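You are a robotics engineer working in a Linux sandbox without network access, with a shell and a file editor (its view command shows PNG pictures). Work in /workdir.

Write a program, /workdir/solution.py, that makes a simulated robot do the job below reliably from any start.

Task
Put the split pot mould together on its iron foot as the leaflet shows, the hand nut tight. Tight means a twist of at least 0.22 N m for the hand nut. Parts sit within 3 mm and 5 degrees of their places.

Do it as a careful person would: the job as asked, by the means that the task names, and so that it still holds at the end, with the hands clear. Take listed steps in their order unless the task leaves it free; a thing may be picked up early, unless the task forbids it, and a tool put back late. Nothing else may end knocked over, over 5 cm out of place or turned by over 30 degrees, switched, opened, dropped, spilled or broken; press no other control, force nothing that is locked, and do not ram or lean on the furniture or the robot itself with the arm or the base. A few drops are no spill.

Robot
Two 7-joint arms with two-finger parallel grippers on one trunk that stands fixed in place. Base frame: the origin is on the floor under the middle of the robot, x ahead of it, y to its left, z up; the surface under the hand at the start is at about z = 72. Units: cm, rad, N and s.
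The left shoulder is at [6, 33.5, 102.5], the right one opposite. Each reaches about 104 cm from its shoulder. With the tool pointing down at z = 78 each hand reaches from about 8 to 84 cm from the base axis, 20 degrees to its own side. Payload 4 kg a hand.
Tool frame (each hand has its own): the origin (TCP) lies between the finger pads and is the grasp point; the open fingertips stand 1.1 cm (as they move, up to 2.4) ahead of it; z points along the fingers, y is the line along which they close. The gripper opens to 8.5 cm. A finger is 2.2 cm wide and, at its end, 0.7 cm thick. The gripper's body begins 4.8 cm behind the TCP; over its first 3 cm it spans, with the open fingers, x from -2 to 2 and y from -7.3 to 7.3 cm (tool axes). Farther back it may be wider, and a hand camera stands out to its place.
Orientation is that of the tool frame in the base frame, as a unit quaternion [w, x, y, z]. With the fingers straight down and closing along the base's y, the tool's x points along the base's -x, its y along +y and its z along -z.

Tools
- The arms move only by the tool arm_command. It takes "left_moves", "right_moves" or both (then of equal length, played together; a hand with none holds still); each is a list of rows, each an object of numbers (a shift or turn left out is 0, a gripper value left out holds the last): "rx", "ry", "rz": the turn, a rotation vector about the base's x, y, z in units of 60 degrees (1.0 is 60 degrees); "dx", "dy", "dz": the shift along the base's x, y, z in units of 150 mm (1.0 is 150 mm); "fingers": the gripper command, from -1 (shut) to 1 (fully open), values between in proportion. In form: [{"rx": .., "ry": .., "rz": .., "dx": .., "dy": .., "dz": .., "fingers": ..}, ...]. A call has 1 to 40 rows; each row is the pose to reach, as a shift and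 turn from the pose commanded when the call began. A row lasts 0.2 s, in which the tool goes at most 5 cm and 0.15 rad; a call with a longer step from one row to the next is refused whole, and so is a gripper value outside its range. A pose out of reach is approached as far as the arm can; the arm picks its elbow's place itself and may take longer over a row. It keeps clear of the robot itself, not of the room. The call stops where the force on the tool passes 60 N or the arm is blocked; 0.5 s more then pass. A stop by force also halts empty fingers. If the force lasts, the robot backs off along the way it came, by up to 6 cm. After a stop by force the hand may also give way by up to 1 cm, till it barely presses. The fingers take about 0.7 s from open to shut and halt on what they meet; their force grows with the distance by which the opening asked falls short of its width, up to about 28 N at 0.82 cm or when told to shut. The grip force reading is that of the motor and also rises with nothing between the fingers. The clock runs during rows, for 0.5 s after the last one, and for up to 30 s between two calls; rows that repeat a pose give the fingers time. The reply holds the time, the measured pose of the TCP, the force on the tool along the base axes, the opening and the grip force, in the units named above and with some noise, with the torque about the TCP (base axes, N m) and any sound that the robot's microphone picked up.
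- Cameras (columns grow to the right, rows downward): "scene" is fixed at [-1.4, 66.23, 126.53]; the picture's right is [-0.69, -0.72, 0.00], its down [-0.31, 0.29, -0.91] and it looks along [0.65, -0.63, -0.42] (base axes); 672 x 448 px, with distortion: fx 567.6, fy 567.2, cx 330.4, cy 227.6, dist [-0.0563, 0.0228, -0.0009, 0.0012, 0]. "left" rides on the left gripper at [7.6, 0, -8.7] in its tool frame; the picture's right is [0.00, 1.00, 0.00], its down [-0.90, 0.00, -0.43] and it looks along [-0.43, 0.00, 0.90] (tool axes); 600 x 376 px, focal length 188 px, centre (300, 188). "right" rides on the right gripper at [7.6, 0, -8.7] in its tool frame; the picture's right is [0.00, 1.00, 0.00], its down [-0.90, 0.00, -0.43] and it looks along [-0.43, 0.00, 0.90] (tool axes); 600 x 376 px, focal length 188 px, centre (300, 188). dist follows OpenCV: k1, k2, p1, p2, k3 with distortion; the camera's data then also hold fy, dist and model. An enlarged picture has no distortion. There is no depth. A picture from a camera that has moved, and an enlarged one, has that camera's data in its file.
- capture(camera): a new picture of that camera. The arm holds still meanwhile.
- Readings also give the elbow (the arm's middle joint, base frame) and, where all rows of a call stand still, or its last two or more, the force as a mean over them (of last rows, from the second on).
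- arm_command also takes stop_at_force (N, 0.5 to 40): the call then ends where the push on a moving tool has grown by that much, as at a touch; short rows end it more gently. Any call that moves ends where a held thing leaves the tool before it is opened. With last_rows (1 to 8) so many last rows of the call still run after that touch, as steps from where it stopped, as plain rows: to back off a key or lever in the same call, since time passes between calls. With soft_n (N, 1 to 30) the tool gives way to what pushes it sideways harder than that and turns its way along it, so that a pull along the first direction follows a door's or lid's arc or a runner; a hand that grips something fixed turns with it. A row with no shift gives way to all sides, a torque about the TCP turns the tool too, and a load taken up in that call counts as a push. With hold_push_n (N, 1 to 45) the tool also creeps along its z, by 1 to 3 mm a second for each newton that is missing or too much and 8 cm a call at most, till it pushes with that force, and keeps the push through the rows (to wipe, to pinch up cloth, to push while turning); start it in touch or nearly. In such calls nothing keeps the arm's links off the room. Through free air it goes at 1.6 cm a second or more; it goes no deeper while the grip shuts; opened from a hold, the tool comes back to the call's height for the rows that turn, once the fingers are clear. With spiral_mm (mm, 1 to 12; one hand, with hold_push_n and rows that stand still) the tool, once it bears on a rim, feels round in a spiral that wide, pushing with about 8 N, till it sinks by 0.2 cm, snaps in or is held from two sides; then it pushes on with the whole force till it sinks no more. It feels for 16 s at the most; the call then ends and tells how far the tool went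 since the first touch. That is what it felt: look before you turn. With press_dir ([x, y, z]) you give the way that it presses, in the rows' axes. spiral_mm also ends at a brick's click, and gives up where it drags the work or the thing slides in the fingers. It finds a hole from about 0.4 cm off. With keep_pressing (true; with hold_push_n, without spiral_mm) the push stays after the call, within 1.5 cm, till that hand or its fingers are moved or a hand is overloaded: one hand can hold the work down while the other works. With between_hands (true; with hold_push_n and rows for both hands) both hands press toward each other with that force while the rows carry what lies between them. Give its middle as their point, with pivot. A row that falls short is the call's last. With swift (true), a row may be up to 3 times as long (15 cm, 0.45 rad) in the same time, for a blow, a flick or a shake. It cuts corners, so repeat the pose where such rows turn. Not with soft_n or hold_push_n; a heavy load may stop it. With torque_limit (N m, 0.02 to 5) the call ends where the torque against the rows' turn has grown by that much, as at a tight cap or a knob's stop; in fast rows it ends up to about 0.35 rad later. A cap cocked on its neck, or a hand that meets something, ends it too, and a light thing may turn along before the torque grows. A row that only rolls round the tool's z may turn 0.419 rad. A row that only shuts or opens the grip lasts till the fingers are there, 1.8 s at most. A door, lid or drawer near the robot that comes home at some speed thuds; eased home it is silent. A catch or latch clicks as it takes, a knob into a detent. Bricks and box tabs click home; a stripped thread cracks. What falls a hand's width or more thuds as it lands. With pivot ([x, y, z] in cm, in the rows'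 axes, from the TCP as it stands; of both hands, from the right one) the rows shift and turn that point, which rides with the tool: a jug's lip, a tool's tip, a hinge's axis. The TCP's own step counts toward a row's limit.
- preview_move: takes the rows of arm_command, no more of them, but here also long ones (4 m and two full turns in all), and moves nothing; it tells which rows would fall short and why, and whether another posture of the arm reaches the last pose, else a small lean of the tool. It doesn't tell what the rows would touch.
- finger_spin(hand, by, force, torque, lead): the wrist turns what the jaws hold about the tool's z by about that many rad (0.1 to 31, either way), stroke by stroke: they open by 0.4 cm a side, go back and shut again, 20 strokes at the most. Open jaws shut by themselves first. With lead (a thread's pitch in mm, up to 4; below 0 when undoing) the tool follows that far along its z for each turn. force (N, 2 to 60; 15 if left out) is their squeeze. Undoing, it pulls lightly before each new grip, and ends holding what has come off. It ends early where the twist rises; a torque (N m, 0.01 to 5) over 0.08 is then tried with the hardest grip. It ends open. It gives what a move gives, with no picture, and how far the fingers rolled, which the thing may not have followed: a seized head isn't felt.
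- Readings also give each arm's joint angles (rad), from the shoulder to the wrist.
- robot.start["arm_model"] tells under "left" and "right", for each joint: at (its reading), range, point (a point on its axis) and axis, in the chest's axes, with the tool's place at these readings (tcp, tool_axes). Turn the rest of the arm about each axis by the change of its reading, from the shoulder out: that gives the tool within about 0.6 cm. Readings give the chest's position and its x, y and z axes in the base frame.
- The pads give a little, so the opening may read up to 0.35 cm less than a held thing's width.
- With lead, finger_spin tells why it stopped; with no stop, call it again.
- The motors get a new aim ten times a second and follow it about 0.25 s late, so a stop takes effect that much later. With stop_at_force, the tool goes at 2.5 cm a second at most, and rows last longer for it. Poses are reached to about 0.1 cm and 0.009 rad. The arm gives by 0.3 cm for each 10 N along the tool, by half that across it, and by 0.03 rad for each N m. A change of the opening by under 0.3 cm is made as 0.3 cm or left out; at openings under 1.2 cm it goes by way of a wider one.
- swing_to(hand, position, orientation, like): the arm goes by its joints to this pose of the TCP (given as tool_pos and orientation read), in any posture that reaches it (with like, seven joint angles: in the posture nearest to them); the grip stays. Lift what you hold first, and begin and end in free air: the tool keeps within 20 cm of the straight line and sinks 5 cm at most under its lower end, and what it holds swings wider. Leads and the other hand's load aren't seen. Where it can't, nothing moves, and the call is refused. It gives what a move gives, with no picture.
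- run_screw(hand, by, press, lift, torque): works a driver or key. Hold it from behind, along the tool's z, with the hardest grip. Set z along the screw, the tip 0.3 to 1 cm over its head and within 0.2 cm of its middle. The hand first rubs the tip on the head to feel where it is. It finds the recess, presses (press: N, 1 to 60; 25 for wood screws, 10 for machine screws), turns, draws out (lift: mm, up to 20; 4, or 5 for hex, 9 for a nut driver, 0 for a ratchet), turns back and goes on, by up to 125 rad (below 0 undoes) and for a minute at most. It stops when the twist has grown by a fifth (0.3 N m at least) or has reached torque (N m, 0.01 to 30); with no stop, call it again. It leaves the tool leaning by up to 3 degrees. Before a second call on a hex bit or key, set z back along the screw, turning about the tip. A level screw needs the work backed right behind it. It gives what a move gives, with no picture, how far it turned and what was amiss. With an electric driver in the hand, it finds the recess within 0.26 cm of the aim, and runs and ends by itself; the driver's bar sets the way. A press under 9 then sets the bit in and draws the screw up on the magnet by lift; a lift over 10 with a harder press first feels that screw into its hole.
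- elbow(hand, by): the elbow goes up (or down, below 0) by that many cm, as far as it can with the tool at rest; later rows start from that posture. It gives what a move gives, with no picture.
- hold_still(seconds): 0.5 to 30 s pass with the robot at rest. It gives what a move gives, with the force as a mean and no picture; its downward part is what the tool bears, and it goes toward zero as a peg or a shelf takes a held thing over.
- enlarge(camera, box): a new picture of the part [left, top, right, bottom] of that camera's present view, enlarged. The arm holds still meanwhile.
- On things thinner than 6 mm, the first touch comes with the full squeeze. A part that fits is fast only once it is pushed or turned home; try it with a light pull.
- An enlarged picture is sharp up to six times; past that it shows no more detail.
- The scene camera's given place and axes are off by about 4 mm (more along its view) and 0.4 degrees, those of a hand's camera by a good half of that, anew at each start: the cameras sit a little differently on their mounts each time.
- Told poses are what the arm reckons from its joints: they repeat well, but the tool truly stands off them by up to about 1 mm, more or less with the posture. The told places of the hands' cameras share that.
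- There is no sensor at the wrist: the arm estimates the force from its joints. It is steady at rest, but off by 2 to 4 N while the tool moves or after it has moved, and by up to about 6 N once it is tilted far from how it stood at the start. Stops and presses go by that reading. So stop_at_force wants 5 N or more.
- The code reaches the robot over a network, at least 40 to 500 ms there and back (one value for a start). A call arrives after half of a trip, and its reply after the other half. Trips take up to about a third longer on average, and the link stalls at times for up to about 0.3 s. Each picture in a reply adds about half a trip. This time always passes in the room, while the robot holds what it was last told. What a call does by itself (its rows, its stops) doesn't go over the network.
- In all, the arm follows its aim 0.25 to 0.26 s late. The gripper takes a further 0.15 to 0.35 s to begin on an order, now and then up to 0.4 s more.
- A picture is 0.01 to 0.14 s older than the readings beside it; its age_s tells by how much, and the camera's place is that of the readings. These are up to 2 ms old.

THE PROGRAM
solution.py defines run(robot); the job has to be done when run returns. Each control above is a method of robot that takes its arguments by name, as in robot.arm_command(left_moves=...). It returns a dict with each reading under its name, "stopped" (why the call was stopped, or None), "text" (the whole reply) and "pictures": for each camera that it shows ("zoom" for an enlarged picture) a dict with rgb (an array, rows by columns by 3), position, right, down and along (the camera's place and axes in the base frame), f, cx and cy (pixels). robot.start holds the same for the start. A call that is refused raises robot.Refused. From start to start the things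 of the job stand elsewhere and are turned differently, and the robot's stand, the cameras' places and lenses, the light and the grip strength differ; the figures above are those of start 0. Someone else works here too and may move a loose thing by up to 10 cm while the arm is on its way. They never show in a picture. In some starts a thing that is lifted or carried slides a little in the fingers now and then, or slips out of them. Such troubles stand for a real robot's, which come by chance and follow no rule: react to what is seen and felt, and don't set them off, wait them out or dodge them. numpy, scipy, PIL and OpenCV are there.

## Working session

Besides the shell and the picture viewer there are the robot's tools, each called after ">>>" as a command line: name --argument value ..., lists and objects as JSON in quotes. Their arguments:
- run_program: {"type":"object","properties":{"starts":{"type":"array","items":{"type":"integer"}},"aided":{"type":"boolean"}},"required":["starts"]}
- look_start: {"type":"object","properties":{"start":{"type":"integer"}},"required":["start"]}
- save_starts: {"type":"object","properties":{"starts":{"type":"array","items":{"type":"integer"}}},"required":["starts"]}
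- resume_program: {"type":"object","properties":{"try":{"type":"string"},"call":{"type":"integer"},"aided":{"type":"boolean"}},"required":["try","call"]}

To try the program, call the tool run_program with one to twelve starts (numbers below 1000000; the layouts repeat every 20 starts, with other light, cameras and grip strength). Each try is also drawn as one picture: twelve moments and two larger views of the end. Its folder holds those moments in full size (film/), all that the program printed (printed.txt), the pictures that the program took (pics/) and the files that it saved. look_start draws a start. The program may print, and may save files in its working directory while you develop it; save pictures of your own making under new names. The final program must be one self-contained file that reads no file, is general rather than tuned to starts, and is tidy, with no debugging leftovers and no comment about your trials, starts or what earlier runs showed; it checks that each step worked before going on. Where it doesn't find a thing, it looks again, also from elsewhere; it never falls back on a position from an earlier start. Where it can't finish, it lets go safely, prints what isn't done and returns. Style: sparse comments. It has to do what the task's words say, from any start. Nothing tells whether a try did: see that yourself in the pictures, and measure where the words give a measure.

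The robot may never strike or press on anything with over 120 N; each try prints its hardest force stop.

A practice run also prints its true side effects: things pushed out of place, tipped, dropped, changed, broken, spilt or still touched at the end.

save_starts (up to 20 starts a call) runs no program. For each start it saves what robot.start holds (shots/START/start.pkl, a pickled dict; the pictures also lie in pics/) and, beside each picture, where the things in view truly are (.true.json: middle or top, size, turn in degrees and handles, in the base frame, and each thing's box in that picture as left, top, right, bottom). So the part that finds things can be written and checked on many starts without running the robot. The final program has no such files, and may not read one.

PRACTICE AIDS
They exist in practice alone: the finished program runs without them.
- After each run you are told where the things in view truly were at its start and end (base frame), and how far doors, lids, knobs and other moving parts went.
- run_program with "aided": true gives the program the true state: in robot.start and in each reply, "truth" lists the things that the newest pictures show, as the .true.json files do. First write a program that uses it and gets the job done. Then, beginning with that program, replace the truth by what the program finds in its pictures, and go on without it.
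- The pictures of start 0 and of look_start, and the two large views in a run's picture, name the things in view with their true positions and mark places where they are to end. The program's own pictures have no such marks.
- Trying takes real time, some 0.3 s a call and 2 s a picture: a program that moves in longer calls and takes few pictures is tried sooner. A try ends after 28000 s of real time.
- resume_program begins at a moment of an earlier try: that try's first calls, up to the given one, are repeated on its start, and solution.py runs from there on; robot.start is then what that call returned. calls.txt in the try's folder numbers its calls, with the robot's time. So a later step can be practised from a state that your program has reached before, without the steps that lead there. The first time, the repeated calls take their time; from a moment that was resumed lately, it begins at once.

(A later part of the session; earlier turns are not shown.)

View /tmp/m.png

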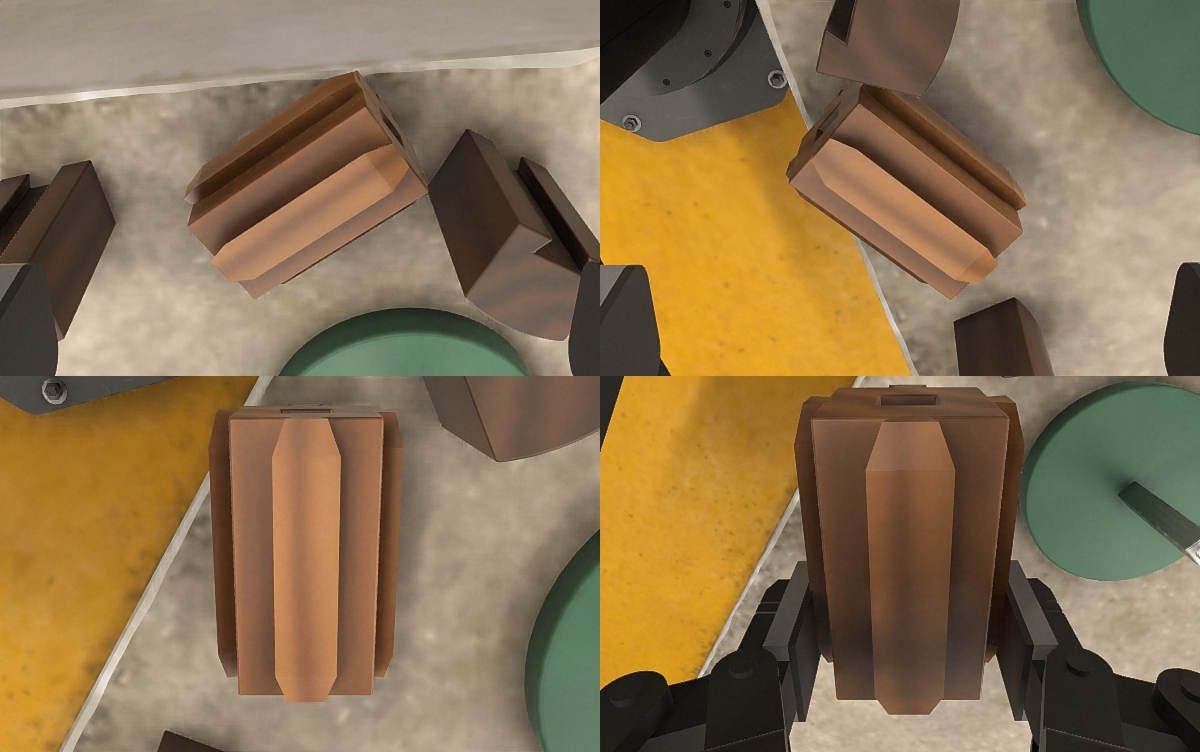

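```bash
cd /workdir/dev && wc -l p*.py && cat build.sh && cat p0_head.py p1_shapes.py
```

```text
   92 p0_head.py
  173 p1_shapes.py
  183 p2_vision.py
  165 p3_find.py
  162 p4_hand.py
  246 p5_plan.py
  404 p6_job.py
 1425 total
#!/bin/sh
cd /workdir/dev
if [ "$1" = final ]; then cat p[0-9]_*.py > ../solution.py; else cat p[0-9]_*.py devlog.py $1 > ../solution.py; fi
python -m py_compile ../solution.py && rm -rf ../__pycache__
"""Puts the split pot mould together: core, narrow cheeks, wide cheeks, clamp plate, hand nut.

Parts are located by fitting edge models of them to pictures of the hand cameras.
Units are cm and rad; poses are in the base frame.
"""
from functools import partial

import cv2
import numpy as np
from scipy.spatial import ConvexHull
from scipy.spatial.transform import Rotation

X, Y, Z = np.eye(3)
DOWN = np.diag([-1.0, 1.0, -1.0])


def unit(v):
    return v / np.maximum(np.linalg.norm(v, axis=-1, keepdims=True), 1e-9)


def turn(vector):
    return Rotation.from_rotvec(vector).as_matrix()


def turn_vector(R):
    return Rotation.from_matrix(R).as_rotvec()


def onto(a, b):
    """The shortest turn that takes direction a to direction b."""
    axis = np.cross(a, b)
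    if length(axis) < 1e-6:
        axis = np.cross(a, X if abs(a[0]) < 0.7 else Y)
    return turn(unit(axis) * angle_between(a, b))


def angle_between(a, b):
    return float(np.arccos(np.clip(np.dot(a, b), -1, 1)))


def spin_between(before, after):
    """The part of the turn between two orientations that goes about the vertical."""
    R = after @ before.T
    return float(np.arctan2(R[1, 0] - R[0, 1], R[0, 0] + R[1, 1]))


def wrap(angle, period=2 * np.pi):
    return (angle + period / 2) % period - period / 2


def heading(v):
    return np.arctan2(v[1], v[0])


def flat(v):
    return np.array([v[0], v[1], 0.0])


def length(v):
    return float(np.linalg.norm(v))


def first(entry):
    return entry[0]


def second(entry):
    return entry[1]


class Pose:
    def __init__(self, p=(0, 0, 0), R=np.eye(3)):
        self.p, self.R = np.array(p, float), np.array(R, float)

    def __matmul__(self, other):
        return Pose(self.p + self.R @ other.p, self.R @ other.R)

    def __add__(self, shift):
        return Pose(self.p + shift, self.R)

    def __call__(self, points):
        return np.asarray(points) @ self.R.T + self.p

    def inverse(self):
        return Pose(-self.R.T @ self.p, self.R.T)

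    def turned(self, vector, about=None):
        about = self.p if about is None else about
        R = turn(vector)
        return Pose(about + R @ (self.p - about), R @ self.R)


# ---------------------------------------------------------------- shapes

def circle(radius, count=48):
    a = np.arange(count) * 2 * np.pi / count
    return radius * np.c_[np.cos(a), np.sin(a)]


def rectangle(x0, x1, y0, y1):
    return np.array([[x0, y0], [x1, y0], [x1, y1], [x0, y1]])


def loft(outline, z0, z1, top=None):
    top = outline if top is None else top
    return np.c_[outline, np.full(len(outline), z0)], np.c_[top, np.full(len(top), z1)]


class Shape:
    """Edge samples and convex pieces of a thing, with its origin under its middle."""

    def __init__(self, lofts, holes=(), step=0.15, symmetry=1):
        self.lofts, self.symmetry = lofts, symmetry
        self.pieces = [np.unique(ConvexHull(np.vstack(rings)).equations.round(4), axis=0) for rings in lofts]
        self.corners = np.vstack([np.vstack(rings) for rings in lofts])
        self.middle = (self.corners.min(0) + self.corners.max(0)) / 2
        self.radius = np.linalg.norm(self.corners - self.middle, axis=1).max()
        self.step = step
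        self.holes = holes
        self._edges = None

    def edges(self):
        """Points, tangents, the normals of the two faces and whether they meet sharply."""
        if self._edges is None:
            rows = []
            for index, (low, high) in enumerate(self.lofts):
                others = self.pieces[:index] + self.pieces[index + 1:]
                rows += [row for row in self._samples(low, high, True) if self._exposed(row, others)]
            for low, high in self.holes:
                rows += self._samples(low[::-1], high[::-1], False)
            P, T, A, B = np.array(rows).transpose(1, 0, 2)
            self._edges = P, T, A, B, (A * B).sum(1) < 0.88
        return self._edges

    def _samples(self, low, high, uprights):
        sides = unit(np.cross(np.roll(low, -1, 0) - low, high - low))
        rows = []
        for i, side in enumerate(sides):
            lines = [(low[i - 1], low[i], sides[i - 1], -Z), (high[i - 1], high[i], sides[i - 1], Z)]
            if uprights:
                lines.append((low[i], high[i], sides[i - 1], side))
            for a, b, *faces in lines:
                count = max(1, round(length(b - a) / self.step))
                rows += [(a + (b - a) * (k + 0.5) / count, unit(b - a), *faces) for k in range(count)]
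        return rows

    @staticmethod
    def _exposed(row, others):
        point, _, a, b = row
        probes = np.array([point + 0.04 * a - 0.02 * b, point + 0.04 * b - 0.02 * a])
        return not any(((probes @ planes[:, :3].T + planes[:, 3]).max(1) < 0).any() for planes in others)


MOULD_RADIUS, CHEEK_FACE, HEIGHT = 5.0, 1.85, 7.0
CHEEK_OUT = (MOULD_RADIUS + CHEEK_FACE) / 2
DISC_TOP, POST_TOP, STUD_TOP, ROUNDING = 1.6, 8.4, 11.6, 0.1
FLANGE_TOP, BOSS_TOP, NUT_TOP = 0.5, 1.7, 1.7
CORE_FLAT = np.arctan(0.6)  # The core also rests on a dovetail and the corner beside it, turned by this much.
CHEEKS = ("narrow", "wide")


def cheek_shape(half_width):
    limit = np.arcsin(half_width / MOULD_RADIUS)
    a = np.linspace(-limit, limit, int(limit * 20))
    outline = list(MOULD_RADIUS * np.c_[np.cos(a), np.sin(a)])
    slot = [(CHEEK_FACE, 0.65), (CHEEK_FACE + 0.6, 0.86), (CHEEK_FACE + 0.6, -0.86), (CHEEK_FACE, -0.65)]
    if outline[-1][0] > CHEEK_FACE + 0.1:
        slot = [(CHEEK_FACE, half_width)] + slot + [(CHEEK_FACE, -half_width)]
    return Shape([loft(np.array(outline + slot) - [CHEEK_OUT, 0], 0, HEIGHT)])


def core_shape():
    lofts = [loft(rectangle(-1.8, 1.8, -1.8, 1.8), 0, HEIGHT)]
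    tail = np.array([[1.8, -0.59], [2.4, -0.8], [2.4, 0.8], [1.8, 0.59]])
    tip = np.array([[1.8, -0.35], [2.26, -0.5], [2.26, 0.5], [1.8, 0.35]])
    for k in range(4):
        R = turn(Z * k * np.pi / 2)[:2, :2].T
        lofts += [loft(tail @ R, 0, HEIGHT - 1), loft(tail @ R, HEIGHT - 1, HEIGHT, tip @ R)]
    return Shape(lofts, [loft(rectangle(-0.65, 0.65, -0.65, 0.65), 0, HEIGHT)], symmetry=4)


SHAPES = {
    "foot": Shape([loft(circle(6, 160), 0, DISC_TOP - ROUNDING),
                   loft(rectangle(-0.58, 0.58, -0.58, 0.58), DISC_TOP - ROUNDING, POST_TOP - ROUNDING),
                   loft(circle(0.39, 20), POST_TOP - ROUNDING, STUD_TOP - 0.08),
                   loft(circle(0.39, 20), STUD_TOP - 0.08, STUD_TOP, circle(0.32, 20))], symmetry=4),
    "core": core_shape(),
    "narrow": cheek_shape(1.8),
    "wide": cheek_shape(np.sqrt(MOULD_RADIUS ** 2 - CHEEK_FACE ** 2)),
    "plate": Shape([loft(circle(3.6, 96), 0, FLANGE_TOP), loft(circle(1.7, 64), FLANGE_TOP, BOSS_TOP)],
                   [loft(circle(0.45, 24), 0, BOSS_TOP)], symmetry=72),
    "nut": Shape([loft(circle(1.3), 0, 0.4), loft(circle(1.7, 12), 0.4, NUT_TOP)],
                 [loft(circle(0.4, 24), 0, NUT_TOP)], symmetry=12),
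    "leaflet": Shape([loft(rectangle(0, 0.1, -21, 21), 0, 26.5, rectangle(15.2, 15.3, -21, 21))], step=0.5),
}
NAMES = {"foot": "iron foot", "core": "core", "narrow": "narrow cheek", "wide": "wide cheek",
         "plate": "clamp plate", "nut": "hand nut"}


class Body:
    def __init__(self, kind, pose, shape=None):
        self.kind, self.pose, self.shape = kind, pose, shape or SHAPES[kind]

    def at(self, pose):
        return Body(self.kind, pose, self.shape)

    @property
    def middle(self):
        return self.pose(self.shape.middle)

    @property
    def lean(self):
        return angle_between(self.pose.R[:, 2], Z)

    @property
    def corners(self):
        return self.pose(self.shape.corners)

    def inner_points(self):
        points = self.middle + 0.7 * (self.corners[::max(1, len(self.corners) // 40)] - self.middle)
        return points[self.distance(points) < 0.3]

    def overlaps(self, others):
        points = self.inner_points()
        return any((other.distance(points) < -0.1).mean() > 0.1 for other in others)

    def distance(self, points):
        """A lower bound of each point's distance from the body; below 0 inside."""
        local = self.pose.inverse()(points)
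        return np.min([(local @ planes[:, :3].T + planes[:, 3]).max(1) for planes in self.shape.pieces], axis=0)

    def hides(self, points, eye):
        inverse = self.pose.inverse()
        local, eye = inverse(points), inverse(eye)
        hidden = np.zeros(len(points), bool)
        aside = np.linalg.norm(np.cross(self.shape.middle - eye, unit(local - eye)), axis=1)
        near = np.flatnonzero(aside < self.shape.radius)
        for planes in self.shape.pieces:
            here = local[near] @ planes[:, :3].T + planes[:, 3]
            there = planes[:, :3] @ eye + planes[:, 3]
            t = here / np.where(np.abs(here - there) < 1e-9, 1e-9, here - there)
            enter = np.where(here > 0, np.where(there > 0, 2, t), 0).max(1)
            leave = np.where((there > 0) & (here <= 0), t, 1).min(1)
            hidden[near] |= enter < leave
        return hidden


def fingertip(width):
    """How far the fingertips stand ahead of the TCP at this opening."""
    return np.sqrt(5.7 ** 2 - (width / 2 - 0.52) ** 2) - 3.23


def gripper_shape(width):
    tip, half = fingertip(width), width / 2
    lofts = [loft(rectangle(-2, 2, -4.2, 4.2), -8, -4.8), loft(rectangle(-5.3, 4.5, -4.5, 4.5), -30, -8),
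             loft(rectangle(6.3, 9.8, -2.4, 2.4), -24, -8)]
    for side in (np.array([1, 1]), np.array([-1, -1])):
        knee = rectangle(-1.9, 1.9, half, half + 3.1) * side
        lofts += [loft(rectangle(-1.1, 1.1, half, half + 0.7) * side, tip - 3.8, tip),
                  loft(rectangle(-1.1, 1.1, half + 0.7, half + 1.4) * side, tip - 3.8, tip - 0.6),
                  loft(knee, tip - 5.2, tip - 3.8),
                  loft(rectangle(-1.9, 1.9, 0.5, 6.8) * side, -9, tip - 5.2, knee)]
    return Shape(lofts, step=0.6)
```

```bash
cd /workdir/dev && cat p2_vision.py p3_find.py
```

```text
# ---------------------------------------------------------------- vision

def told_camera(picture):
    return Pose(picture["position"], turn(turn_vector(np.c_[picture["right"], picture["down"], picture["along"]])))


class View:
    """A picture with its camera. mount is the camera's shared correction: shift and turn in its own axes."""

    def __init__(self, picture, mount, gripper=None, load=None):
        self.rgb = picture["rgb"]
        self.height, self.width = self.rgb.shape[:2]
        self.f = picture["f"]
        self.centre = np.array([picture["cx"], picture["cy"]]) - 0.5
        self.told = told_camera(picture)
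        self.mount, self.gripper, self.load = mount, gripper, load
        self.own = np.zeros(6)
        self.tone = np.log(self.rgb.astype(np.float32) + 16)
        self._fields = {}
        self.likeness = None

    @property
    def camera(self):
        fix = self.mount + self.own
        return self.told @ Pose(fix[:3], turn(fix[3:]))

    def project(self, points):
        local = self.camera.inverse()(points)
        return self.centre + self.f * local[..., :2] / np.maximum(local[..., 2:], 0.1)

    def scale(self, point):
        return self.f / max(self.camera.inverse()(point)[2], 0.1)

    def inside(self, uv, margin=2):
        return ((uv > margin) & (uv < np.array([self.width, self.height]) - 1 - margin)).all(-1)

    def unblocked(self, points, bodies=()):
        eye = self.camera.p
        free = self.inside(self.project(points))
        for body in [*bodies, self.load] if self.load else bodies:
            free[free] &= ~body.hides(points[free], eye)
        if self.gripper is not None:
            free[free] &= ~self.gripper.hides(points[free], eye + unit(points[free].mean(0) - eye) * 2 if free.any() else eye)
        return free

    def visible_edges(self, body, others=(), stride=1):
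        """Indices of the body's edge samples that this view shows."""
        P, _, A, B, sharp = body.shape.edges()
        sight = unit(body.pose.inverse()(self.camera.p) - P)
        a, b = (A * sight).sum(1), (B * sight).sum(1)
        index = np.flatnonzero(np.where(sharp, np.maximum(a, b) > 0.02, a * b < 0))[::stride]
        lifted = body.pose(P[index] + 0.03 * unit(A[index] + B[index]))
        return index[self.unblocked(lifted, [body, *others])]

    def normals(self, points, tangents):
        along = self.project(points + 0.01 * tangents) - self.project(points)
        return unit(along)[:, ::-1] * [1, -1], np.linalg.norm(along, axis=1) / 0.01

    def edge_field(self, blur):
        """Edge direction as a doubled angle, its size saturating with the contrast."""
        blur = max(0.7, round(blur * 2) / 2)
        if blur not in self._fields:
            tone = cv2.GaussianBlur(self.tone, (0, 0), 0.5 + blur * 0.4)
            gx, gy = cv2.Sobel(tone, cv2.CV_32F, 1, 0) / 8, cv2.Sobel(tone, cv2.CV_32F, 0, 1) / 8
            weights = np.array([[0.6, 0.6, 0.6], [2, -2, 0], [0.8, 0.8, -1.6]], np.float32).T
            gx, gy = gx @ weights, gy @ weights
            field = np.dstack([(gx * gx - gy * gy).sum(2), 2 * (gx * gy).sum(2)])
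            energy = (gx * gx + gy * gy).sum(2, keepdims=True)
            field /= energy + 6 * np.median(energy) + 1e-6
            self._fields[blur] = cv2.GaussianBlur(field, (0, 0), blur * 0.7)
        return self._fields[blur]

    def match(self, uv, normals, reach):
        """Offset along each normal to the likeliest edge, and that edge's strength."""
        step = max(0.5, reach / 12)
        count = int(np.ceil(reach / step)) + 1
        offsets = np.arange(-count, count + 1) * step
        image = cv2.GaussianBlur(self.tone, (0, 0), max(0.6, step))
        profile = 0
        for shift in (-1.5, 0, 1.5):
            at = (uv + shift * max(step, 1) * normals[:, ::-1] * [1, -1])[:, None] + offsets[:, None] * normals[:, None]
            profile = profile + cv2.remap(image, at.astype(np.float32), None, cv2.INTER_LINEAR, borderMode=cv2.BORDER_REPLICATE)
        slope = np.gradient(profile / 3, axis=1) / step * max(step, 1)
        grey = slope.mean(2, keepdims=True)
        size = np.sqrt(grey[..., 0] ** 2 + 3 * ((slope - grey) ** 2).sum(2))
        before, here, after = size[:, :-2], size[:, 1:-1], size[:, 2:]
        worth = (here > before) * (here >= after) * np.sqrt(here) * np.exp(-(offsets[1:-1] / reach) ** 2)
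        rows, best = np.arange(len(uv)), worth.argmax(1)
        before, here, after = before[rows, best], here[rows, best], after[rows, best]
        fine = np.clip(0.5 * (after - before) / np.maximum(2 * here - before - after, 1e-6), -0.5, 0.5)
        return offsets[1:-1][best] + fine * step, (worth[rows, best] > 0) * here ** 2 / (here ** 2 + 0.025 ** 2)


def search(body, views, axis, angles, reach, step, others=()):
    """The best of the poses turned about the axis and shifted across it, with its score."""
    P, T = body.shape.edges()[:2]
    across = unit(np.cross(axis, Y if abs(axis[1]) < 0.7 else X))
    ticks = np.arange(-round(reach / step), round(reach / step) + 1) * step
    shifts = (ticks[:, None, None] * across + ticks[None, :, None] * np.cross(axis, across)).reshape(-1, 3)
    best, best_score = body, -1.0
    for angle in angles:
        trial = body.at(body.pose.turned(axis * angle, body.middle))
        total, count = np.zeros(len(shifts)), 0
        for view in views:
            index = view.visible_edges(trial, others, stride=3)
            if len(index) < 10:
                continue
            points = trial.pose(P[index])
            normals, stretch = view.normals(points, T[index] @ trial.pose.R.T)
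            weight = np.minimum(stretch / view.scale(body.middle), 1)
            doubled = np.c_[normals[:, 0] ** 2 - normals[:, 1] ** 2, 2 * normals[:, 0] * normals[:, 1]]
            uv = view.project(points[None] + shifts[:, None]).astype(np.float32)
            field = cv2.remap(view.edge_field(0.6 * step * view.scale(body.middle)), uv, None, cv2.INTER_LINEAR)
            total += field.reshape(len(shifts), -1) @ (doubled * weight[:, None]).ravel()
            count += weight.sum()
        score = total / (count + 10)
        if score.max() > best_score:
            best, best_score = trial.at(trial.pose + shifts[score.argmax()]), score.max()
    return best, best_score


RESTING = np.array([3, 3, 1e-3, 1e-4, 1e-4, 1])
STANDING = np.array([3, 3, 0.3, 0.02, 0.02, 1])
LOOSE = np.array([3, 3, 3, 1, 1, 1])
MOUNT_SPREAD = np.array([0.2, 0.2, 0.2, 0.004, 0.004, 0.004])
POSTURE_SPREAD = np.array([0.025, 0.025, 0.025, 0.0006, 0.0006, 0.0006])


def fit(body, views, spread=RESTING, others=(), reaches=(0.3, 0.2, 0.12, 0.08, 0.06), calibrate=False):
    """Draws the body's edges onto those of the pictures. Returns it with the share of its edges found.

    With calibrate, the mount of the views' camera is estimated too.
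    """
    P, T = body.shape.edges()[:2]
    spreads = [spread] + ([MOUNT_SPREAD] + [POSTURE_SPREAD] * len(views) if calibrate else [])
    prior = 1 / np.concatenate(spreads) ** 2
    moved = np.zeros(6)
    support = 0.0
    for reach in reaches:
        matches = []
        for number, view in enumerate(views):
            index = view.visible_edges(body, others)
            if len(index) < 10:
                continue
            points = body.pose(P[index])
            uv = view.project(points)
            normals, stretch = view.normals(points, T[index] @ body.pose.R.T)
            scale = view.scale(body.middle)
            offset, strength = view.match(uv, normals, max(reach * scale, 1.5))
            matches.append((number, view, P[index], uv + offset[:, None] * normals, normals,
                            strength, np.minimum(stretch / scale, 1), scale))
        if not matches:
            return body, 0.0
        for _ in range(3):
            state = np.concatenate([moved] + ([views[0].mount] + [view.own for view in views] if calibrate else []))
            H, g = np.diag(prior), prior * state
            found = expected = 0.0
            for number, view, local, seen, normals, strength, share, scale in matches:
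                points, camera = body.pose(local), view.camera
                q = camera.inverse()(points)
                miss = ((view.project(points) - seen) * normals).sum(1)
                pull = view.f / q[:, 2:] * np.c_[normals, -(normals * q[:, :2]).sum(1) / q[:, 2]]
                world = pull @ camera.R.T
                J = np.zeros((len(miss), len(prior)))
                J[:, :6] = np.c_[world, np.cross(points - body.middle, world)]
                if calibrate:
                    J[:, 6:12] = J[:, 12 + 6 * number:18 + 6 * number] = -np.c_[pull, np.cross(q, pull)]
                weight = strength * share / (1 + (miss / max(0.35 * reach * scale, 0.6)) ** 2) ** 2
                H += J.T @ (J * weight[:, None]) / 4
                g += J.T @ (miss * weight) / 4
                found += (share * (strength > 0.3) * (np.abs(miss) < max(0.05 * scale, 1.0))).sum()
                expected += share.sum()
            change = -np.linalg.solve(H, g)
            moved += change[:6]
            body = body.at(body.pose.turned(change[3:6], body.middle) + change[:3])
            if calibrate:
                views[0].mount += change[6:12]
                for number, view in enumerate(views):
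                    view.own += change[12 + 6 * number:18 + 6 * number]
            support = found / (expected + 5)
    return body, support


# Brightness, red over green and yellow over blue, against the bench's own: mean and spread.
COLOURS = {
    "bench": ((-0.06, 0.0, 0.01), (0.2, 0.03, 0.05)),
    "foot": ((-0.45, -0.35, -0.11), (0.25, 0.08, 0.05)),
    "core": ((-0.75, 0.24, 0.31), (0.45, 0.06, 0.1)),
    "narrow": ((-0.95, 0.13, 0.1), (0.35, 0.045, 0.06)),
    "wide": ((-0.15, 0.11, 0.31), (0.32, 0.05, 0.085)),
    "plate": ((0.0, -0.07, -0.11), (0.28, 0.03, 0.04)),
    "nut": ((-0.9, -0.07, -0.12), (0.25, 0.035, 0.05)),
}
# Height, inner and outer radius of a ring that lies inside the part however it rests, and a radius outside it.
PROBES = {"foot": (1.2, 5.0, 5.9, 6.6), "core": (2.5, 0, 1.8, 4.2), "narrow": (2.0, 0, 1.3, 4.0),
          "wide": (2.0, 0, 1.5, 5.0), "plate": (0.5, 0, 2.8, 4.0), "nut": (1.2, 0, 1.3, 2.4)}
CELL = 0.4
BENCH_X, BENCH_Y = np.arange(22, 88, CELL), np.arange(-52, 56, CELL)


def sample(image, uv):
    return cv2.remap(image, uv.astype(np.float32), None, cv2.INTER_LINEAR)


def bench_grid(z, stride=1):
    return np.dstack(np.broadcast_arrays(BENCH_X[::stride, None], BENCH_Y[None, ::stride], z))


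def likeness(view, table):
    """For each kind of part, a map of how much each pixel looks like it."""
    if view.likeness is None:
        grid = bench_grid(table, 3).reshape(-1, 3)
        grid = grid[(grid[:, 0] > 38) & (grid[:, 0] < 68)]
        tone = cv2.GaussianBlur(view.tone, (0, 0), 0.8)
        seen = view.project(grid[view.unblocked(grid)])
        bench = np.median(sample(tone, seen[None])[0] if len(seen) > 20 else tone.reshape(-1, 3), axis=0)
        colour = (tone - bench) @ np.array([[1 / 3, 1 / 3, 1 / 3], [1, -1, 0], [0.5, 0.5, -1]], np.float32).T
        odds = {kind: np.exp(-0.5 * (((colour - np.float32(mean)) / np.float32(spread)) ** 2).sum(2))
                for kind, (mean, spread) in COLOURS.items()}
        total = sum(odds.values()) + 0.01
        view.likeness = {kind: value / total for kind, value in odds.items()}
    return view.likeness


def ring_mean(image, inner, outer):
    ticks = np.arange(-round(outer / CELL), round(outer / CELL) + 1) * CELL
    radius = np.hypot(ticks[:, None], ticks[None])
    ring = ((radius >= inner) & (radius <= outer)).astype(np.float32)
    return cv2.filter2D(image, -1, ring / ring.sum())


def colour_peaks(kind, views, table, known=()):
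    """Places on the bench where the views agree on the part's colour, best first."""
    height, inner, outer, beyond = PROBES[kind]
    grid, coarse = bench_grid(table + height), bench_grid(table + height, 3)
    total, seen = np.zeros((2, *grid.shape[:2]), np.float32)
    for view in views:
        free = view.unblocked(coarse.reshape(-1, 3), known).reshape(coarse.shape[:2])
        free = np.kron(free, np.ones((3, 3)))[:len(BENCH_X), :len(BENCH_Y)]
        total += free * sample(likeness(view, table)[kind], view.project(grid))
        seen += free
    agreed = (total / (seen + 0.3)) ** 2
    score = ring_mean(agreed, inner, outer) - ring_mean(agreed, beyond, beyond + 1.2)
    peaks = []
    while len(peaks) < 14 and score.max() > 0.05:
        point = grid.reshape(-1, 3)[score.argmax()]
        peaks.append(np.array([point[0], point[1], table]))
        score[np.linalg.norm(grid - point, axis=2) < outer + 1.8] = 0
    return peaks


def colour_share(body, views, table, others=()):
    points = body.inner_points()
    values = [sample(likeness(view, table)[body.kind], view.project(points)[None])[0][view.unblocked(points, others)]
              for view in views]
    values = np.concatenate(values)
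    return float(values.mean()) if len(values) else 0.0


def lying(kind, up):
    return Body(kind, Pose(R=onto(up, Z)))


def rests(kind):
    """The part in each way that it can rest on the level."""
    ups = {"core": [Z, -Z, X, turn(Z * CORE_FLAT) @ X, turn(-Z * CORE_FLAT) @ X], "narrow": [Z, X, -X, Y],
           "wide": [Z, X, -X], "plate": [Z, -Z], "nut": [Z, -Z, turn(Z * np.pi / 12) @ X]}[kind]
    return [lying(kind, up) for up in ups]


def leanings(kind):
    """The part tilted in all ways, as when it leans on something. A cheek's two ends are alike."""
    symmetry = SHAPES[kind].symmetry
    return [lying(kind, turn(Z * bearing) @ turn(Y * tilt) @ Z)
            for tilt in np.arange(0.35, 1.6 if kind in CHEEKS else 3.0, 0.35)
            for bearing in np.arange(0, 2 * np.pi / symmetry, 0.35 / np.sin(tilt))]


def resting(model, place):
    """The body as it is turned, set down with its middle over the place."""
    shape, R = model.shape, model.pose.R
    return model.at(Pose(place - flat(R @ shape.middle) - Z * (shape.corners @ R[2]).min(), R))


def turns(body, step):
    return np.arange(0, 2 * np.pi / (body.shape.symmetry if abs(body.pose.R[2, 2]) > 0.99 else 1) - 0.01, step)


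def match_at(model, place, views, others, reach, spread=RESTING):
    """The best fit of a part that lies in this way near the place: the body and its score."""
    body, _ = search(resting(model, place), views, Z, turns(model, 0.17), reach, 0.3, others)
    body, _ = fit(body, views, spread, others, reaches=(0.5, 0.3))
    return search(body, views, Z, [0], 0.4, 0.2, others)


def sightings(models, places, views, table, known, reach):
    """For each place, the model that matches best there and how sure that is."""
    for place in places:
        matches = [match_at(model, place, views, known, reach) for model in models]
        scored = [(body, max(score, 0) * np.sqrt(colour_share(body, views, table, known)))
                  for body, score in matches if not body.overlaps(known)]
        if scored:
            yield max(scored, key=second)


def free_peaks(kind, views, table, known):
    return [place for place in colour_peaks(kind, views, table, known)
            if all(body.distance(place[None] + Z * PROBES[kind][0])[0] > 0.3 for body in known)]


def find(kind, views, table, known, count=1):
    """Up to count standing parts of this kind that are clear of the known bodies."""
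    found = []
    places = free_peaks(kind, views, table, known)
    for body, score in sightings([Body(kind, Pose())], places, views, table, known, 3.6 if kind == "wide" else 1.8):
        twins = [entry for entry in found if length(entry[0].middle - body.middle) < 2.8]
        if score > max([0.25, *map(second, twins)]):
            found = [entry for entry in found if entry not in twins] + [(body, score)]
        if sum(score > 0.5 for _, score in found) >= count:
            break
    return [body for body, _ in sorted(found, key=second, reverse=True)[:count]]


def identify(kind, place, views, table, known):
    """The part near the place, in whatever way it lies, as close views from several sides show it; or None."""
    fits = []
    for models in (rests(kind), leanings(kind)):
        matches = sorted((match_at(model, place, views, known, 2.7, LOOSE) for model in models), key=second)
        fits += [fit(body, views, LOOSE, known) for body, _ in matches[-8:]]
        fits = [(body, support) for body, support in fits
                if support > 0.55 and body.corners[:, 2].min() > table - 0.2 and not body.overlaps(known)]
        if any(support > 0.85 for _, support in fits):
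            break
    if not fits:
        return None
    body = max(fits, key=second)[0]
    if kind in CHEEKS and body.lean > np.pi / 2:
        return body.at(body.pose.turned(body.pose.R[:, 0] * np.pi, body.middle))
    return body


def find_leaflet(views, table):
    tiles = [Body("leaflet", Pose([x, y, table])) for x in (56, 68, 80) for y in range(-24, 40, 12)]
    body, score = max((search(tile, views, Z, np.arange(-0.36, 0.37, 0.06), 7, 0.7) for tile in tiles), key=second)
    body, score = search(fit(body, views, RESTING, reaches=(1, 0.6))[0], views, Z, [0], 0.7, 0.7)
    return body if score > 0.15 else None
```

```bash
cd /workdir/dev && cat p4_hand.py p5_plan.py
```

```text
# ---------------------------------------------------------------- arms

class Trouble(Exception):
    """A step went wrong in a way that a new look and a new try may mend."""


def tilt(pose):
    return angle_between(pose.R[:, 2], -Z)


class Hand:
    """One arm with its gripper and camera."""

    def __init__(self, robot, name, readings):
        self.robot, self.name, self.readings = robot, name, readings
        self.side = 1 if name == "left" else -1
        model, picture = robot.start["arm_model"][name], robot.start["pictures"][name]
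        shoulder, elbow, wrist = np.array(model["point"])[1::2]
        self.shoulder = shoulder + robot.start["chest position"]
        self.upper, self.fore = length(elbow - shoulder), length(wrist - elbow)
        self.wrist_back = length(model["tcp"] - wrist)
        tool = Pose(self.pose.p, turn(turn_vector(np.array(model["tool_axes"]).T)))
        self.lens = tool.inverse() @ told_camera(picture)
        self.mount = np.zeros(6)
        self.lens_f, self.frame = picture["f"], np.array(picture["rgb"].shape[1::-1], float)
        self.aim = self.pose
        self.calibrated = self.meeting = False
        self.load = self.grip = self.rest = None
        self._shapes = {}

    def reading(self, key):
        return self.readings[f"{self.name}_{key}"]

    @property
    def pose(self):
        w, x, y, z = self.reading("orientation")
        return Pose(self.reading("tool_pos"), Rotation.from_quat([x, y, z, w]).as_matrix())

    @property
    def width(self):
        return self.reading("width")

    @property
    def held(self):
        return self.load.at(self.pose @ self.load.pose)

    def gripper(self, pose, width):
        key = round(float(np.clip(width, 0, 8.5)), 1)
        if key not in self._shapes:
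            self._shapes[key] = gripper_shape(key)
        return Body("gripper", pose, self._shapes[key])

    def slack(self, pose):
        """About how many cm this pose lies from a stretched arm or from an upright upper arm."""
        wrist = pose.p - self.wrist_back * pose.R[:, 2] - self.shoulder
        over_shoulder = length(wrist - self.upper * Z) - self.fore
        return min(self.upper + self.fore - length(wrist), over_shoulder, length(wrist) - 25)

    def wind(self, pose):
        """About where the last joint stands at this pose; it can't pass half a turn."""
        outward = heading(pose.p - self.shoulder)
        return wrap(2.9 - self.side * (heading(pose.R[:, 1]) - np.pi / 2 - outward))

    def path(self, stops, start=None, step=3.5):
        """Poses a row apart through the stops, rolling the way that keeps the last joint off its end."""
        here = start or self.aim
        joint = self.wind(here)
        if start is None:
            actual = self.reading("joint angles")[6]
            joint = actual + wrap(joint - actual)
        poses = []
        for stop in stops:
            roll = spin_between(here.R, stop.R)
            swing = self.side * (heading(stop.p - self.shoulder) - heading(here.p - self.shoulder))
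            ends = joint - self.side * roll + swing
            if abs(ends) > np.pi + (0.5 if abs(roll) < 0.5 else 0) and not self.meeting:
                roll += self.side * np.sign(ends) * 2 * np.pi
            joint += swing - self.side * roll
            rest = turn_vector(here.R.T @ turn(-Z * roll) @ stop.R)
            count = int(max(length(stop.p - here.p) / step, (abs(roll) + length(rest)) / 0.14)) + 1
            poses += [Pose(here.p + t * (stop.p - here.p), turn(Z * roll * t) @ here.R @ turn(rest * t))
                      for t in np.arange(1, count + 1) / count]
            here = stop
        return poses

    def call(self, control, expected=None, **arguments):
        """Makes a call and keeps track of the commanded pose, from which the next rows count."""
        reply = getattr(self.robot, control)(**arguments)
        self.readings.update(reply)
        aim, pose = expected or self.aim, self.pose
        self.aim = Pose(aim.p if length(aim.p - pose.p) < 0.2 and not reply["stopped"] else pose.p,
                        aim.R if length(turn_vector(aim.R @ pose.R.T)) < 0.02 else pose.R)
        if self.load and (self.width < self.grip.width - 1.2 or "left the tool" in (reply["stopped"] or "")):
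            kind, self.load = self.load.kind, None
            raise Trouble(f"the {NAMES[kind]} slipped out of the fingers")
        return reply

    def command(self, rows, expected=None, **options):
        return self.call("arm_command", expected, **{f"{self.name}_moves": rows}, **options)

    def row(self, pose):
        change = [*(pose.p - self.aim.p) / 15, *turn_vector(pose.R @ self.aim.R.T) / (np.pi / 3)]
        return dict(zip(("dx", "dy", "dz", "rx", "ry", "rz"), map(float, change)))

    def move(self, *stops, step=3.5, settle=1, **options):
        """Moves through the stops. Returns why the arm was stopped, or None."""
        poses = self.path(stops, step=step)
        while poses:
            rows = []
            for pose in poses[:40 - settle]:
                if length(turn_vector(pose.R @ self.aim.R.T)) > 2.9:
                    break
                rows.append(self.row(pose))
            last, poses = poses[len(rows) - 1], poses[len(rows):]
            stopped = self.command(rows + rows[-1:] * (0 if poses else settle), last, **options)["stopped"]
            if stopped:
                return stopped
            if poses:
                poses = self.path(poses[:1]) + poses[1:]
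        return None

    @property
    def twisted(self):
        """Whether the elbow has left its usual place over and ahead of the shoulder."""
        joints = self.reading("joint angles")
        return joints[1] < 0 or abs(joints[0]) > 1.9 or abs(joints[2]) > 1.9

    def swing(self, goal, last_joint):
        x, y, z, w = Rotation.from_matrix(goal.R).as_quat()
        self.call("swing_to", hand=self.name, position=goal.p.tolist(), orientation=[float(v) for v in (w, x, y, z)],
                  like=[0, 0.4, -0.3, 1.4, 0.1, 1.4, float(last_joint)])

    def go(self, *stops):
        """Moves through free air, and makes sure that it got there."""
        stopped = self.move(*stops, settle=2)
        if stopped:
            raise Trouble(f"the {self.name} arm was stopped on its way: {stopped}")
        if length(self.pose.p - stops[-1].p) > 0.6 or length(turn_vector(stops[-1].R @ self.pose.R.T)) > 0.06:
            raise Trouble(f"the {self.name} arm doesn't reach {stops[-1].p.round(1)}")

    def open(self, width):
        self.command([{"fingers": float(np.clip(width / 4.25 - 1, -1, 1))}])

    def picture(self, box, at_load=False):
        picture = self.robot.enlarge(camera=self.name, box=[float(v) for v in box])["pictures"]["zoom"]
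        camera = told_camera(picture)
        # The camera is tied to the told TCP, so that pictures and moves share one frame.
        tool = Pose(self.pose.p, camera.R @ self.lens.R.T)
        return View(dict(picture, position=tool(self.lens.p)), self.mount, self.gripper(tool, self.width),
                    self.held if self.load and not at_load else None)

    def look(self, points, margin=1.0, at_load=False):
        """A picture enlarged to show the points with a margin of so many cm."""
        local = (self.pose @ self.lens).inverse()(points)
        depth = np.maximum(local[:, 2:], 3)
        uv, pad = self.frame / 2 + self.lens_f * local[:, :2] / depth, margin * self.lens_f / depth
        low, high = (uv - pad).min(0), (uv + pad).max(0)
        half = self.frame / 2 * np.clip(((high - low) / self.frame).max(), 1 / 6, 1)
        centre = np.clip((low + high) / 2, half, self.frame - half)
        return self.picture([*(centre - half), *(centre + half)], at_load)


# ---------------------------------------------------------------- planning

ORDER = ("core", "narrow", "narrow", "wide", "wide", "plate", "nut")
CORE_TOP = DISC_TOP + HEIGHT
SEAT_HEIGHT = {"core": DISC_TOP, "narrow": DISC_TOP, "wide": DISC_TOP, "plate": CORE_TOP, "nut": CORE_TOP + BOSS_TOP}
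MOST_TILT = 0.65


def upright(place, yaw):
    return Pose(place, turn(Z * yaw))


def yaw_of(body):
    return heading(body.pose.R[:, 0])


class Grip:
    """A way to hold a part: the tool's pose in the part's frame, with the fingertips depth past the centre."""

    def __init__(self, centre, R, width, depth=0.0, from_top=False):
        self.centre, self.width, self.from_top = np.array(centre, float), width, from_top
        self.pose = Pose(self.centre + R[:, 2] * (depth - fingertip(width)), R)
        self.opening = min(width + 1.4, 8.5)


def top_grips(kind):
    """The grips in which a part can be put on the mould."""
    quarter = np.pi / 2
    ways = {"core": [((0, 0, HEIGHT - 2.6), k * quarter, 4.8) for k in range(4)],
            "narrow": [((-0.1, 0, HEIGHT - 2.6), yaw, 3.6) for yaw in (0, np.pi)],
            "wide": [((-0.03, y, HEIGHT - 1.6), yaw, 3.09) for y in (-1.9, 1.9) for yaw in (-quarter, quarter)],
            "plate": [((0, 0, FLANGE_TOP + 0.2), k * np.pi / 6, 3.4) for k in range(12)],
            "nut": [((0, 0, 0.35), (k + 0.5) * np.pi / 6, 3.28) for k in range(12)]}[kind]
    return [Grip(tips + Z * 1.1 * abs(np.sin(pitch)), turn(Z * yaw) @ DOWN @ turn(Y * pitch), width, from_top=True)
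            for tips, yaw, width in ways for pitch in ((0,) if kind == "nut" else (0, -0.25, 0.25))]


def side_grips(kind):
    """Grips from all round, for a part that doesn't stand upright."""
    def across(angle):
        return turn(Z * angle) @ X

    ends = (1.5, 3.5, 5.5)
    pinches = {
        "core": [((0, 0, z), across(k * np.pi / 2 + angle), width, 1.0) for z in ends for k in (0, 1)
                 for angle, width in ((0, 4.8), (CORE_FLAT, 4.94), (-CORE_FLAT, 4.94))],
        "narrow": [((-0.15, 0, z), Y, 3.6, 1.1) for z in ends] + [((0, 0, z), X, 3.15, 1.3) for z in ends],
        "wide": [((-0.15, y, HEIGHT / 2), Z, HEIGHT, 1.1) for y in (-2.2, 0, 2.2)]
                + [((-0.03, y, z), X, 3.09, 0.9) for y in (-1.9, 1.9) for z in ends],
        "plate": [((0, 0, FLANGE_TOP / 2), across(k * np.pi / 12), 7.2, 0.7) for k in range(12)],
        "nut": [((0, 0, 0.95), across((k + 0.5) * np.pi / 6), 3.28, 0.45) for k in range(6)]}[kind]
    return [Grip(centre, onto(Y, sign * axis) @ turn(Y * k * np.pi / 12), width, depth)
            for centre, axis, width, depth in pinches for sign in (1, -1) for k in range(24)]


def clearance(gripper, bodies):
    points = gripper.pose(gripper.shape.edges()[0])
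    gap = 10.0
    for body in bodies:
        near = points[np.linalg.norm(points - body.middle, axis=1) < body.shape.radius + 3]
        if len(near):
            gap = min(gap, body.distance(near).min(), gripper.distance(body.pose(body.shape.edges()[0][::8])).min())
    return gap


def crowding(gripper, bodies):
    gap = clearance(gripper, bodies)
    return np.inf if gap < 0.25 else 3 * max(0, 1.5 - gap) ** 2


def strain(hand, pose):
    if tilt(pose) > MOST_TILT:
        return np.inf
    slack, wind = hand.slack(pose), abs(hand.wind(pose))
    if slack < 0.6 or wind > 2.8:
        return np.inf
    return 0.3 * max(0, 5 - slack) ** 2 + 8 * max(0, wind - 2.0) ** 2 + 4 * tilt(pose)


def cheapest(options, further_cost):
    """Of options that begin with their cost, the least costly one once its further cost is added; or None."""
    best = None
    for cost, *option in sorted(options, key=first):
        if not cost < (best[0] if best else np.inf):
            break
        cost += further_cost(*option)
        if cost < (best[0] if best else np.inf):
            best = cost, *option
    return best


class Bench:
    """What stands where, and what each way of handling a part would cost."""

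    def __init__(self, hands):
        self.hands = hands
        self.table = 72.0
        self.leaflet = self.foot = None
        self.loose, self.fitted, self.homes = [], [], []

    def other(self, hand):
        return self.hands[self.hands[0] is hand]

    def mould(self):
        """The bare foot and the parts on it, each as a body of its own."""
        return [Body("foot", self.foot.pose)] + [part.at(self.foot.pose @ part.pose) for part in self.fitted]

    def obstacles(self, *but):
        return [body for body in (self.leaflet, self.foot, *self.loose) if body and body not in but]

    def note_fitted(self, part):
        self.fitted.append(part.at(self.foot.pose.inverse() @ part.pose))
        lofts = [(body.pose(low), body.pose(high)) for body in self.fitted for low, high in body.shape.lofts]
        self.foot = Body("foot", self.foot.pose, Shape(SHAPES["foot"].lofts + lofts))

    def missing(self):
        """The kinds of the parts whose places aren't known."""
        kinds = list(ORDER[len(self.fitted):])
        for part in self.loose + [hand.load for hand in self.hands if hand.load]:
            kinds.remove(part.kind)
        return kinds

    def on_mould(self, kind):
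        """The loose parts of this kind that lie on the mould or against it."""
        return [part for part in self.loose if part.kind == kind and length(flat(part.middle - self.foot.pose.p)) < 8.5]

    def seats(self, kind):
        """The poses in which the next part may end."""
        foot, *parts = self.mould()
        place = foot.pose.p + Z * SEAT_HEIGHT[kind]
        if kind == "core":
            return [upright(place, yaw_of(foot) + k * np.pi / 2) for k in range(4)]
        if kind not in CHEEKS:
            return [upright(place, k * np.pi / 6) for k in range(12)]
        core, *cheeks = parts
        seats = [upright(place, yaw_of(core) + k * np.pi / 2) @ Pose(X * CHEEK_OUT) for k in range(4)]
        seats = [seat for seat in seats if all(length(seat.p - cheek.pose.p) > 2 for cheek in cheeks)]
        return [seat for seat in seats if len(cheeks) != 1 or length(seat.p - cheeks[0].pose.p) > 6]

    def seat_under(self, part, height):
        """The seat on which the part stands, or within this height straight over which; or None."""
        for seat in self.seats(part.kind):
            off = seat.inverse() @ part.pose
            turned = part.kind in ("core", *CHEEKS) and abs(heading(off.R[:, 0])) > 0.2
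            if length(off.p[:2]) < 0.45 and -0.3 < off.p[2] < height and part.lean < 0.1 and not turned:
                return seat
        return None

    def raised(self, pose, load):
        """The pose, lifted where needed so that fingers and load pass over the stud."""
        lowest = pose.p[2] - 3.0
        if load:
            lowest = min(lowest, load.at(pose @ load.pose).corners[:, 2].min())
        return pose + Z * max(0.0, self.table + STUD_TOP + 1.2 - lowest)

    def viewpoint(self, hand, seat, load):
        """Where the hand, turned as it will be at the seat, looks straight down on the mould."""
        pose = self.raised(seat @ load.pose.inverse(), load)
        lens = pose(hand.lens.p)
        ahead = unit(flat(lens - pose.p))
        reaches = (load.at(pose @ load.pose).corners - lens) @ ahead
        return pose + (flat(self.foot.pose.p - lens) - ahead * max(0, reaches.max() + 3.5))

    def free_pose_near(self, hand, goal):
        for radius in range(0, 31, 2):
            for angle in np.arange(12 if radius else 1) * np.pi / 6:
                pose = goal + turn(Z * angle) @ X * radius
                if hand.slack(pose) > 2 and clearance(hand.gripper(pose, hand.width), self.obstacles()) > 2:
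                    return pose
        raise Trouble(f"the {hand.name} arm finds no room near {goal.p.round(1)}")

    def take_cost(self, hand, part, grip):
        take = part.pose @ grip.pose
        cost = strain(hand, take)
        if np.isinf(cost) or hand.gripper(take, grip.width).corners[:, 2].min() < self.table + 0.12:
            return np.inf
        if not grip.from_top and clearance(hand.gripper(take, grip.width + 0.6), [part]) < 0.1:
            return np.inf
        cost = max(cost, strain(hand, self.raised(take, part.at(grip.pose.inverse()))))
        cost += crowding(hand.gripper(take, grip.opening), self.obstacles(part))
        return cost + 0.02 * abs(take.p[1] - hand.shoulder[1]) + (not hand.calibrated)

    def put_cost(self, hand, seat, load, width):
        put, view = seat @ load.pose.inverse(), self.viewpoint(hand, seat, load)
        cost = max(strain(hand, pose) for pose in (put, self.raised(put, load), view))
        if np.isinf(cost):
            return cost
        others = self.obstacles(self.foot, *self.on_mould(load.kind))
        return cost + crowding(hand.gripper(put, width + 1), others) + crowding(hand.gripper(view, width), others)

    def easiest_seat(self, hand, load, width, start):
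        """The cost of taking the load from the start pose to the seat that suits it best, and that seat."""
        options = [(0.1 * abs(hand.wind(seat @ load.pose.inverse()) - hand.wind(start)), seat) for seat in self.seats(load.kind)]
        return cheapest(options, lambda seat: self.put_cost(hand, seat, load, width)) or (np.inf, None)

    def receiving_grips(self, hand, kind):
        """The top grips in which this hand could fit the part, each after its cost."""
        start = Pose(self.foot.pose.p, turn(Z * hand.side * np.pi / 2) @ DOWN)
        return [(self.easiest_seat(hand, Body(kind, grip.pose.inverse()), grip.width, start)[0], grip) for grip in top_grips(kind)]

    def passing_cost(self, giver, hold, width, grip):
        """How much the grippers crowd each other while the other hand takes a part over."""
        cost = 0.0
        for back, away in ((0, 0), (3, 0), (0, 3)):
            taking = self.other(giver).gripper(grip.pose @ Pose(-Z * back), grip.opening)
            cost = max(cost, crowding(taking, [giver.gripper(hold @ Pose(-Z * away), width + 0.8)]))
            if np.isinf(cost):
                break
        return cost

    def plan(self, parts):
        """The easiest hand, part and grip: straight to a seat if that can be, else by the other hand or a free place."""
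        kind = parts[0].kind

        def options(grips):
            return [(self.take_cost(hand, part, grip), hand, part, grip) for hand in self.hands for part in parts for grip in grips]

        def seating(hand, part, grip):
            return self.easiest_seat(hand, part.at(grip.pose.inverse()), grip.width, part.pose @ grip.pose)[0]

        def passing(hand, _, grip):
            found = cheapest(receiving[hand], lambda taken: self.passing_cost(hand, grip.pose, grip.width, taken))
            return found[0] if found else 40

        best = cheapest(options(top_grips(kind)), seating)
        if best is None:
            receiving = {hand: self.receiving_grips(self.other(hand), kind) for hand in self.hands}
            best = cheapest(options(top_grips(kind) + side_grips(kind)), passing)
        if best is None:
            raise Trouble(f"neither hand can take the {NAMES[kind]}")
        return best[1:]

    def free_place(self, hand):
        """Where the held part can go back on the bench, lying as it did."""
        options = []
        for home in self.homes:
            for yaw in np.arange(8) * np.pi / 4:
                part = resting(hand.load.at(Pose(R=turn(Z * yaw) @ hand.rest)), flat(home) + Z * self.table)
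                gap = min(body.distance(part.corners).min() for body in self.obstacles())
                options.append((5 * max(0, 3 - gap) ** 2 if gap > 0.5 and not part.overlaps(self.obstacles()) else np.inf, part))
        best = cheapest(options, lambda part: self.take_cost(hand, part, hand.grip))
        if best is None:
            raise Trouble(f"there is no free place for the {NAMES[hand.load.kind]}")
        return best[1]
```

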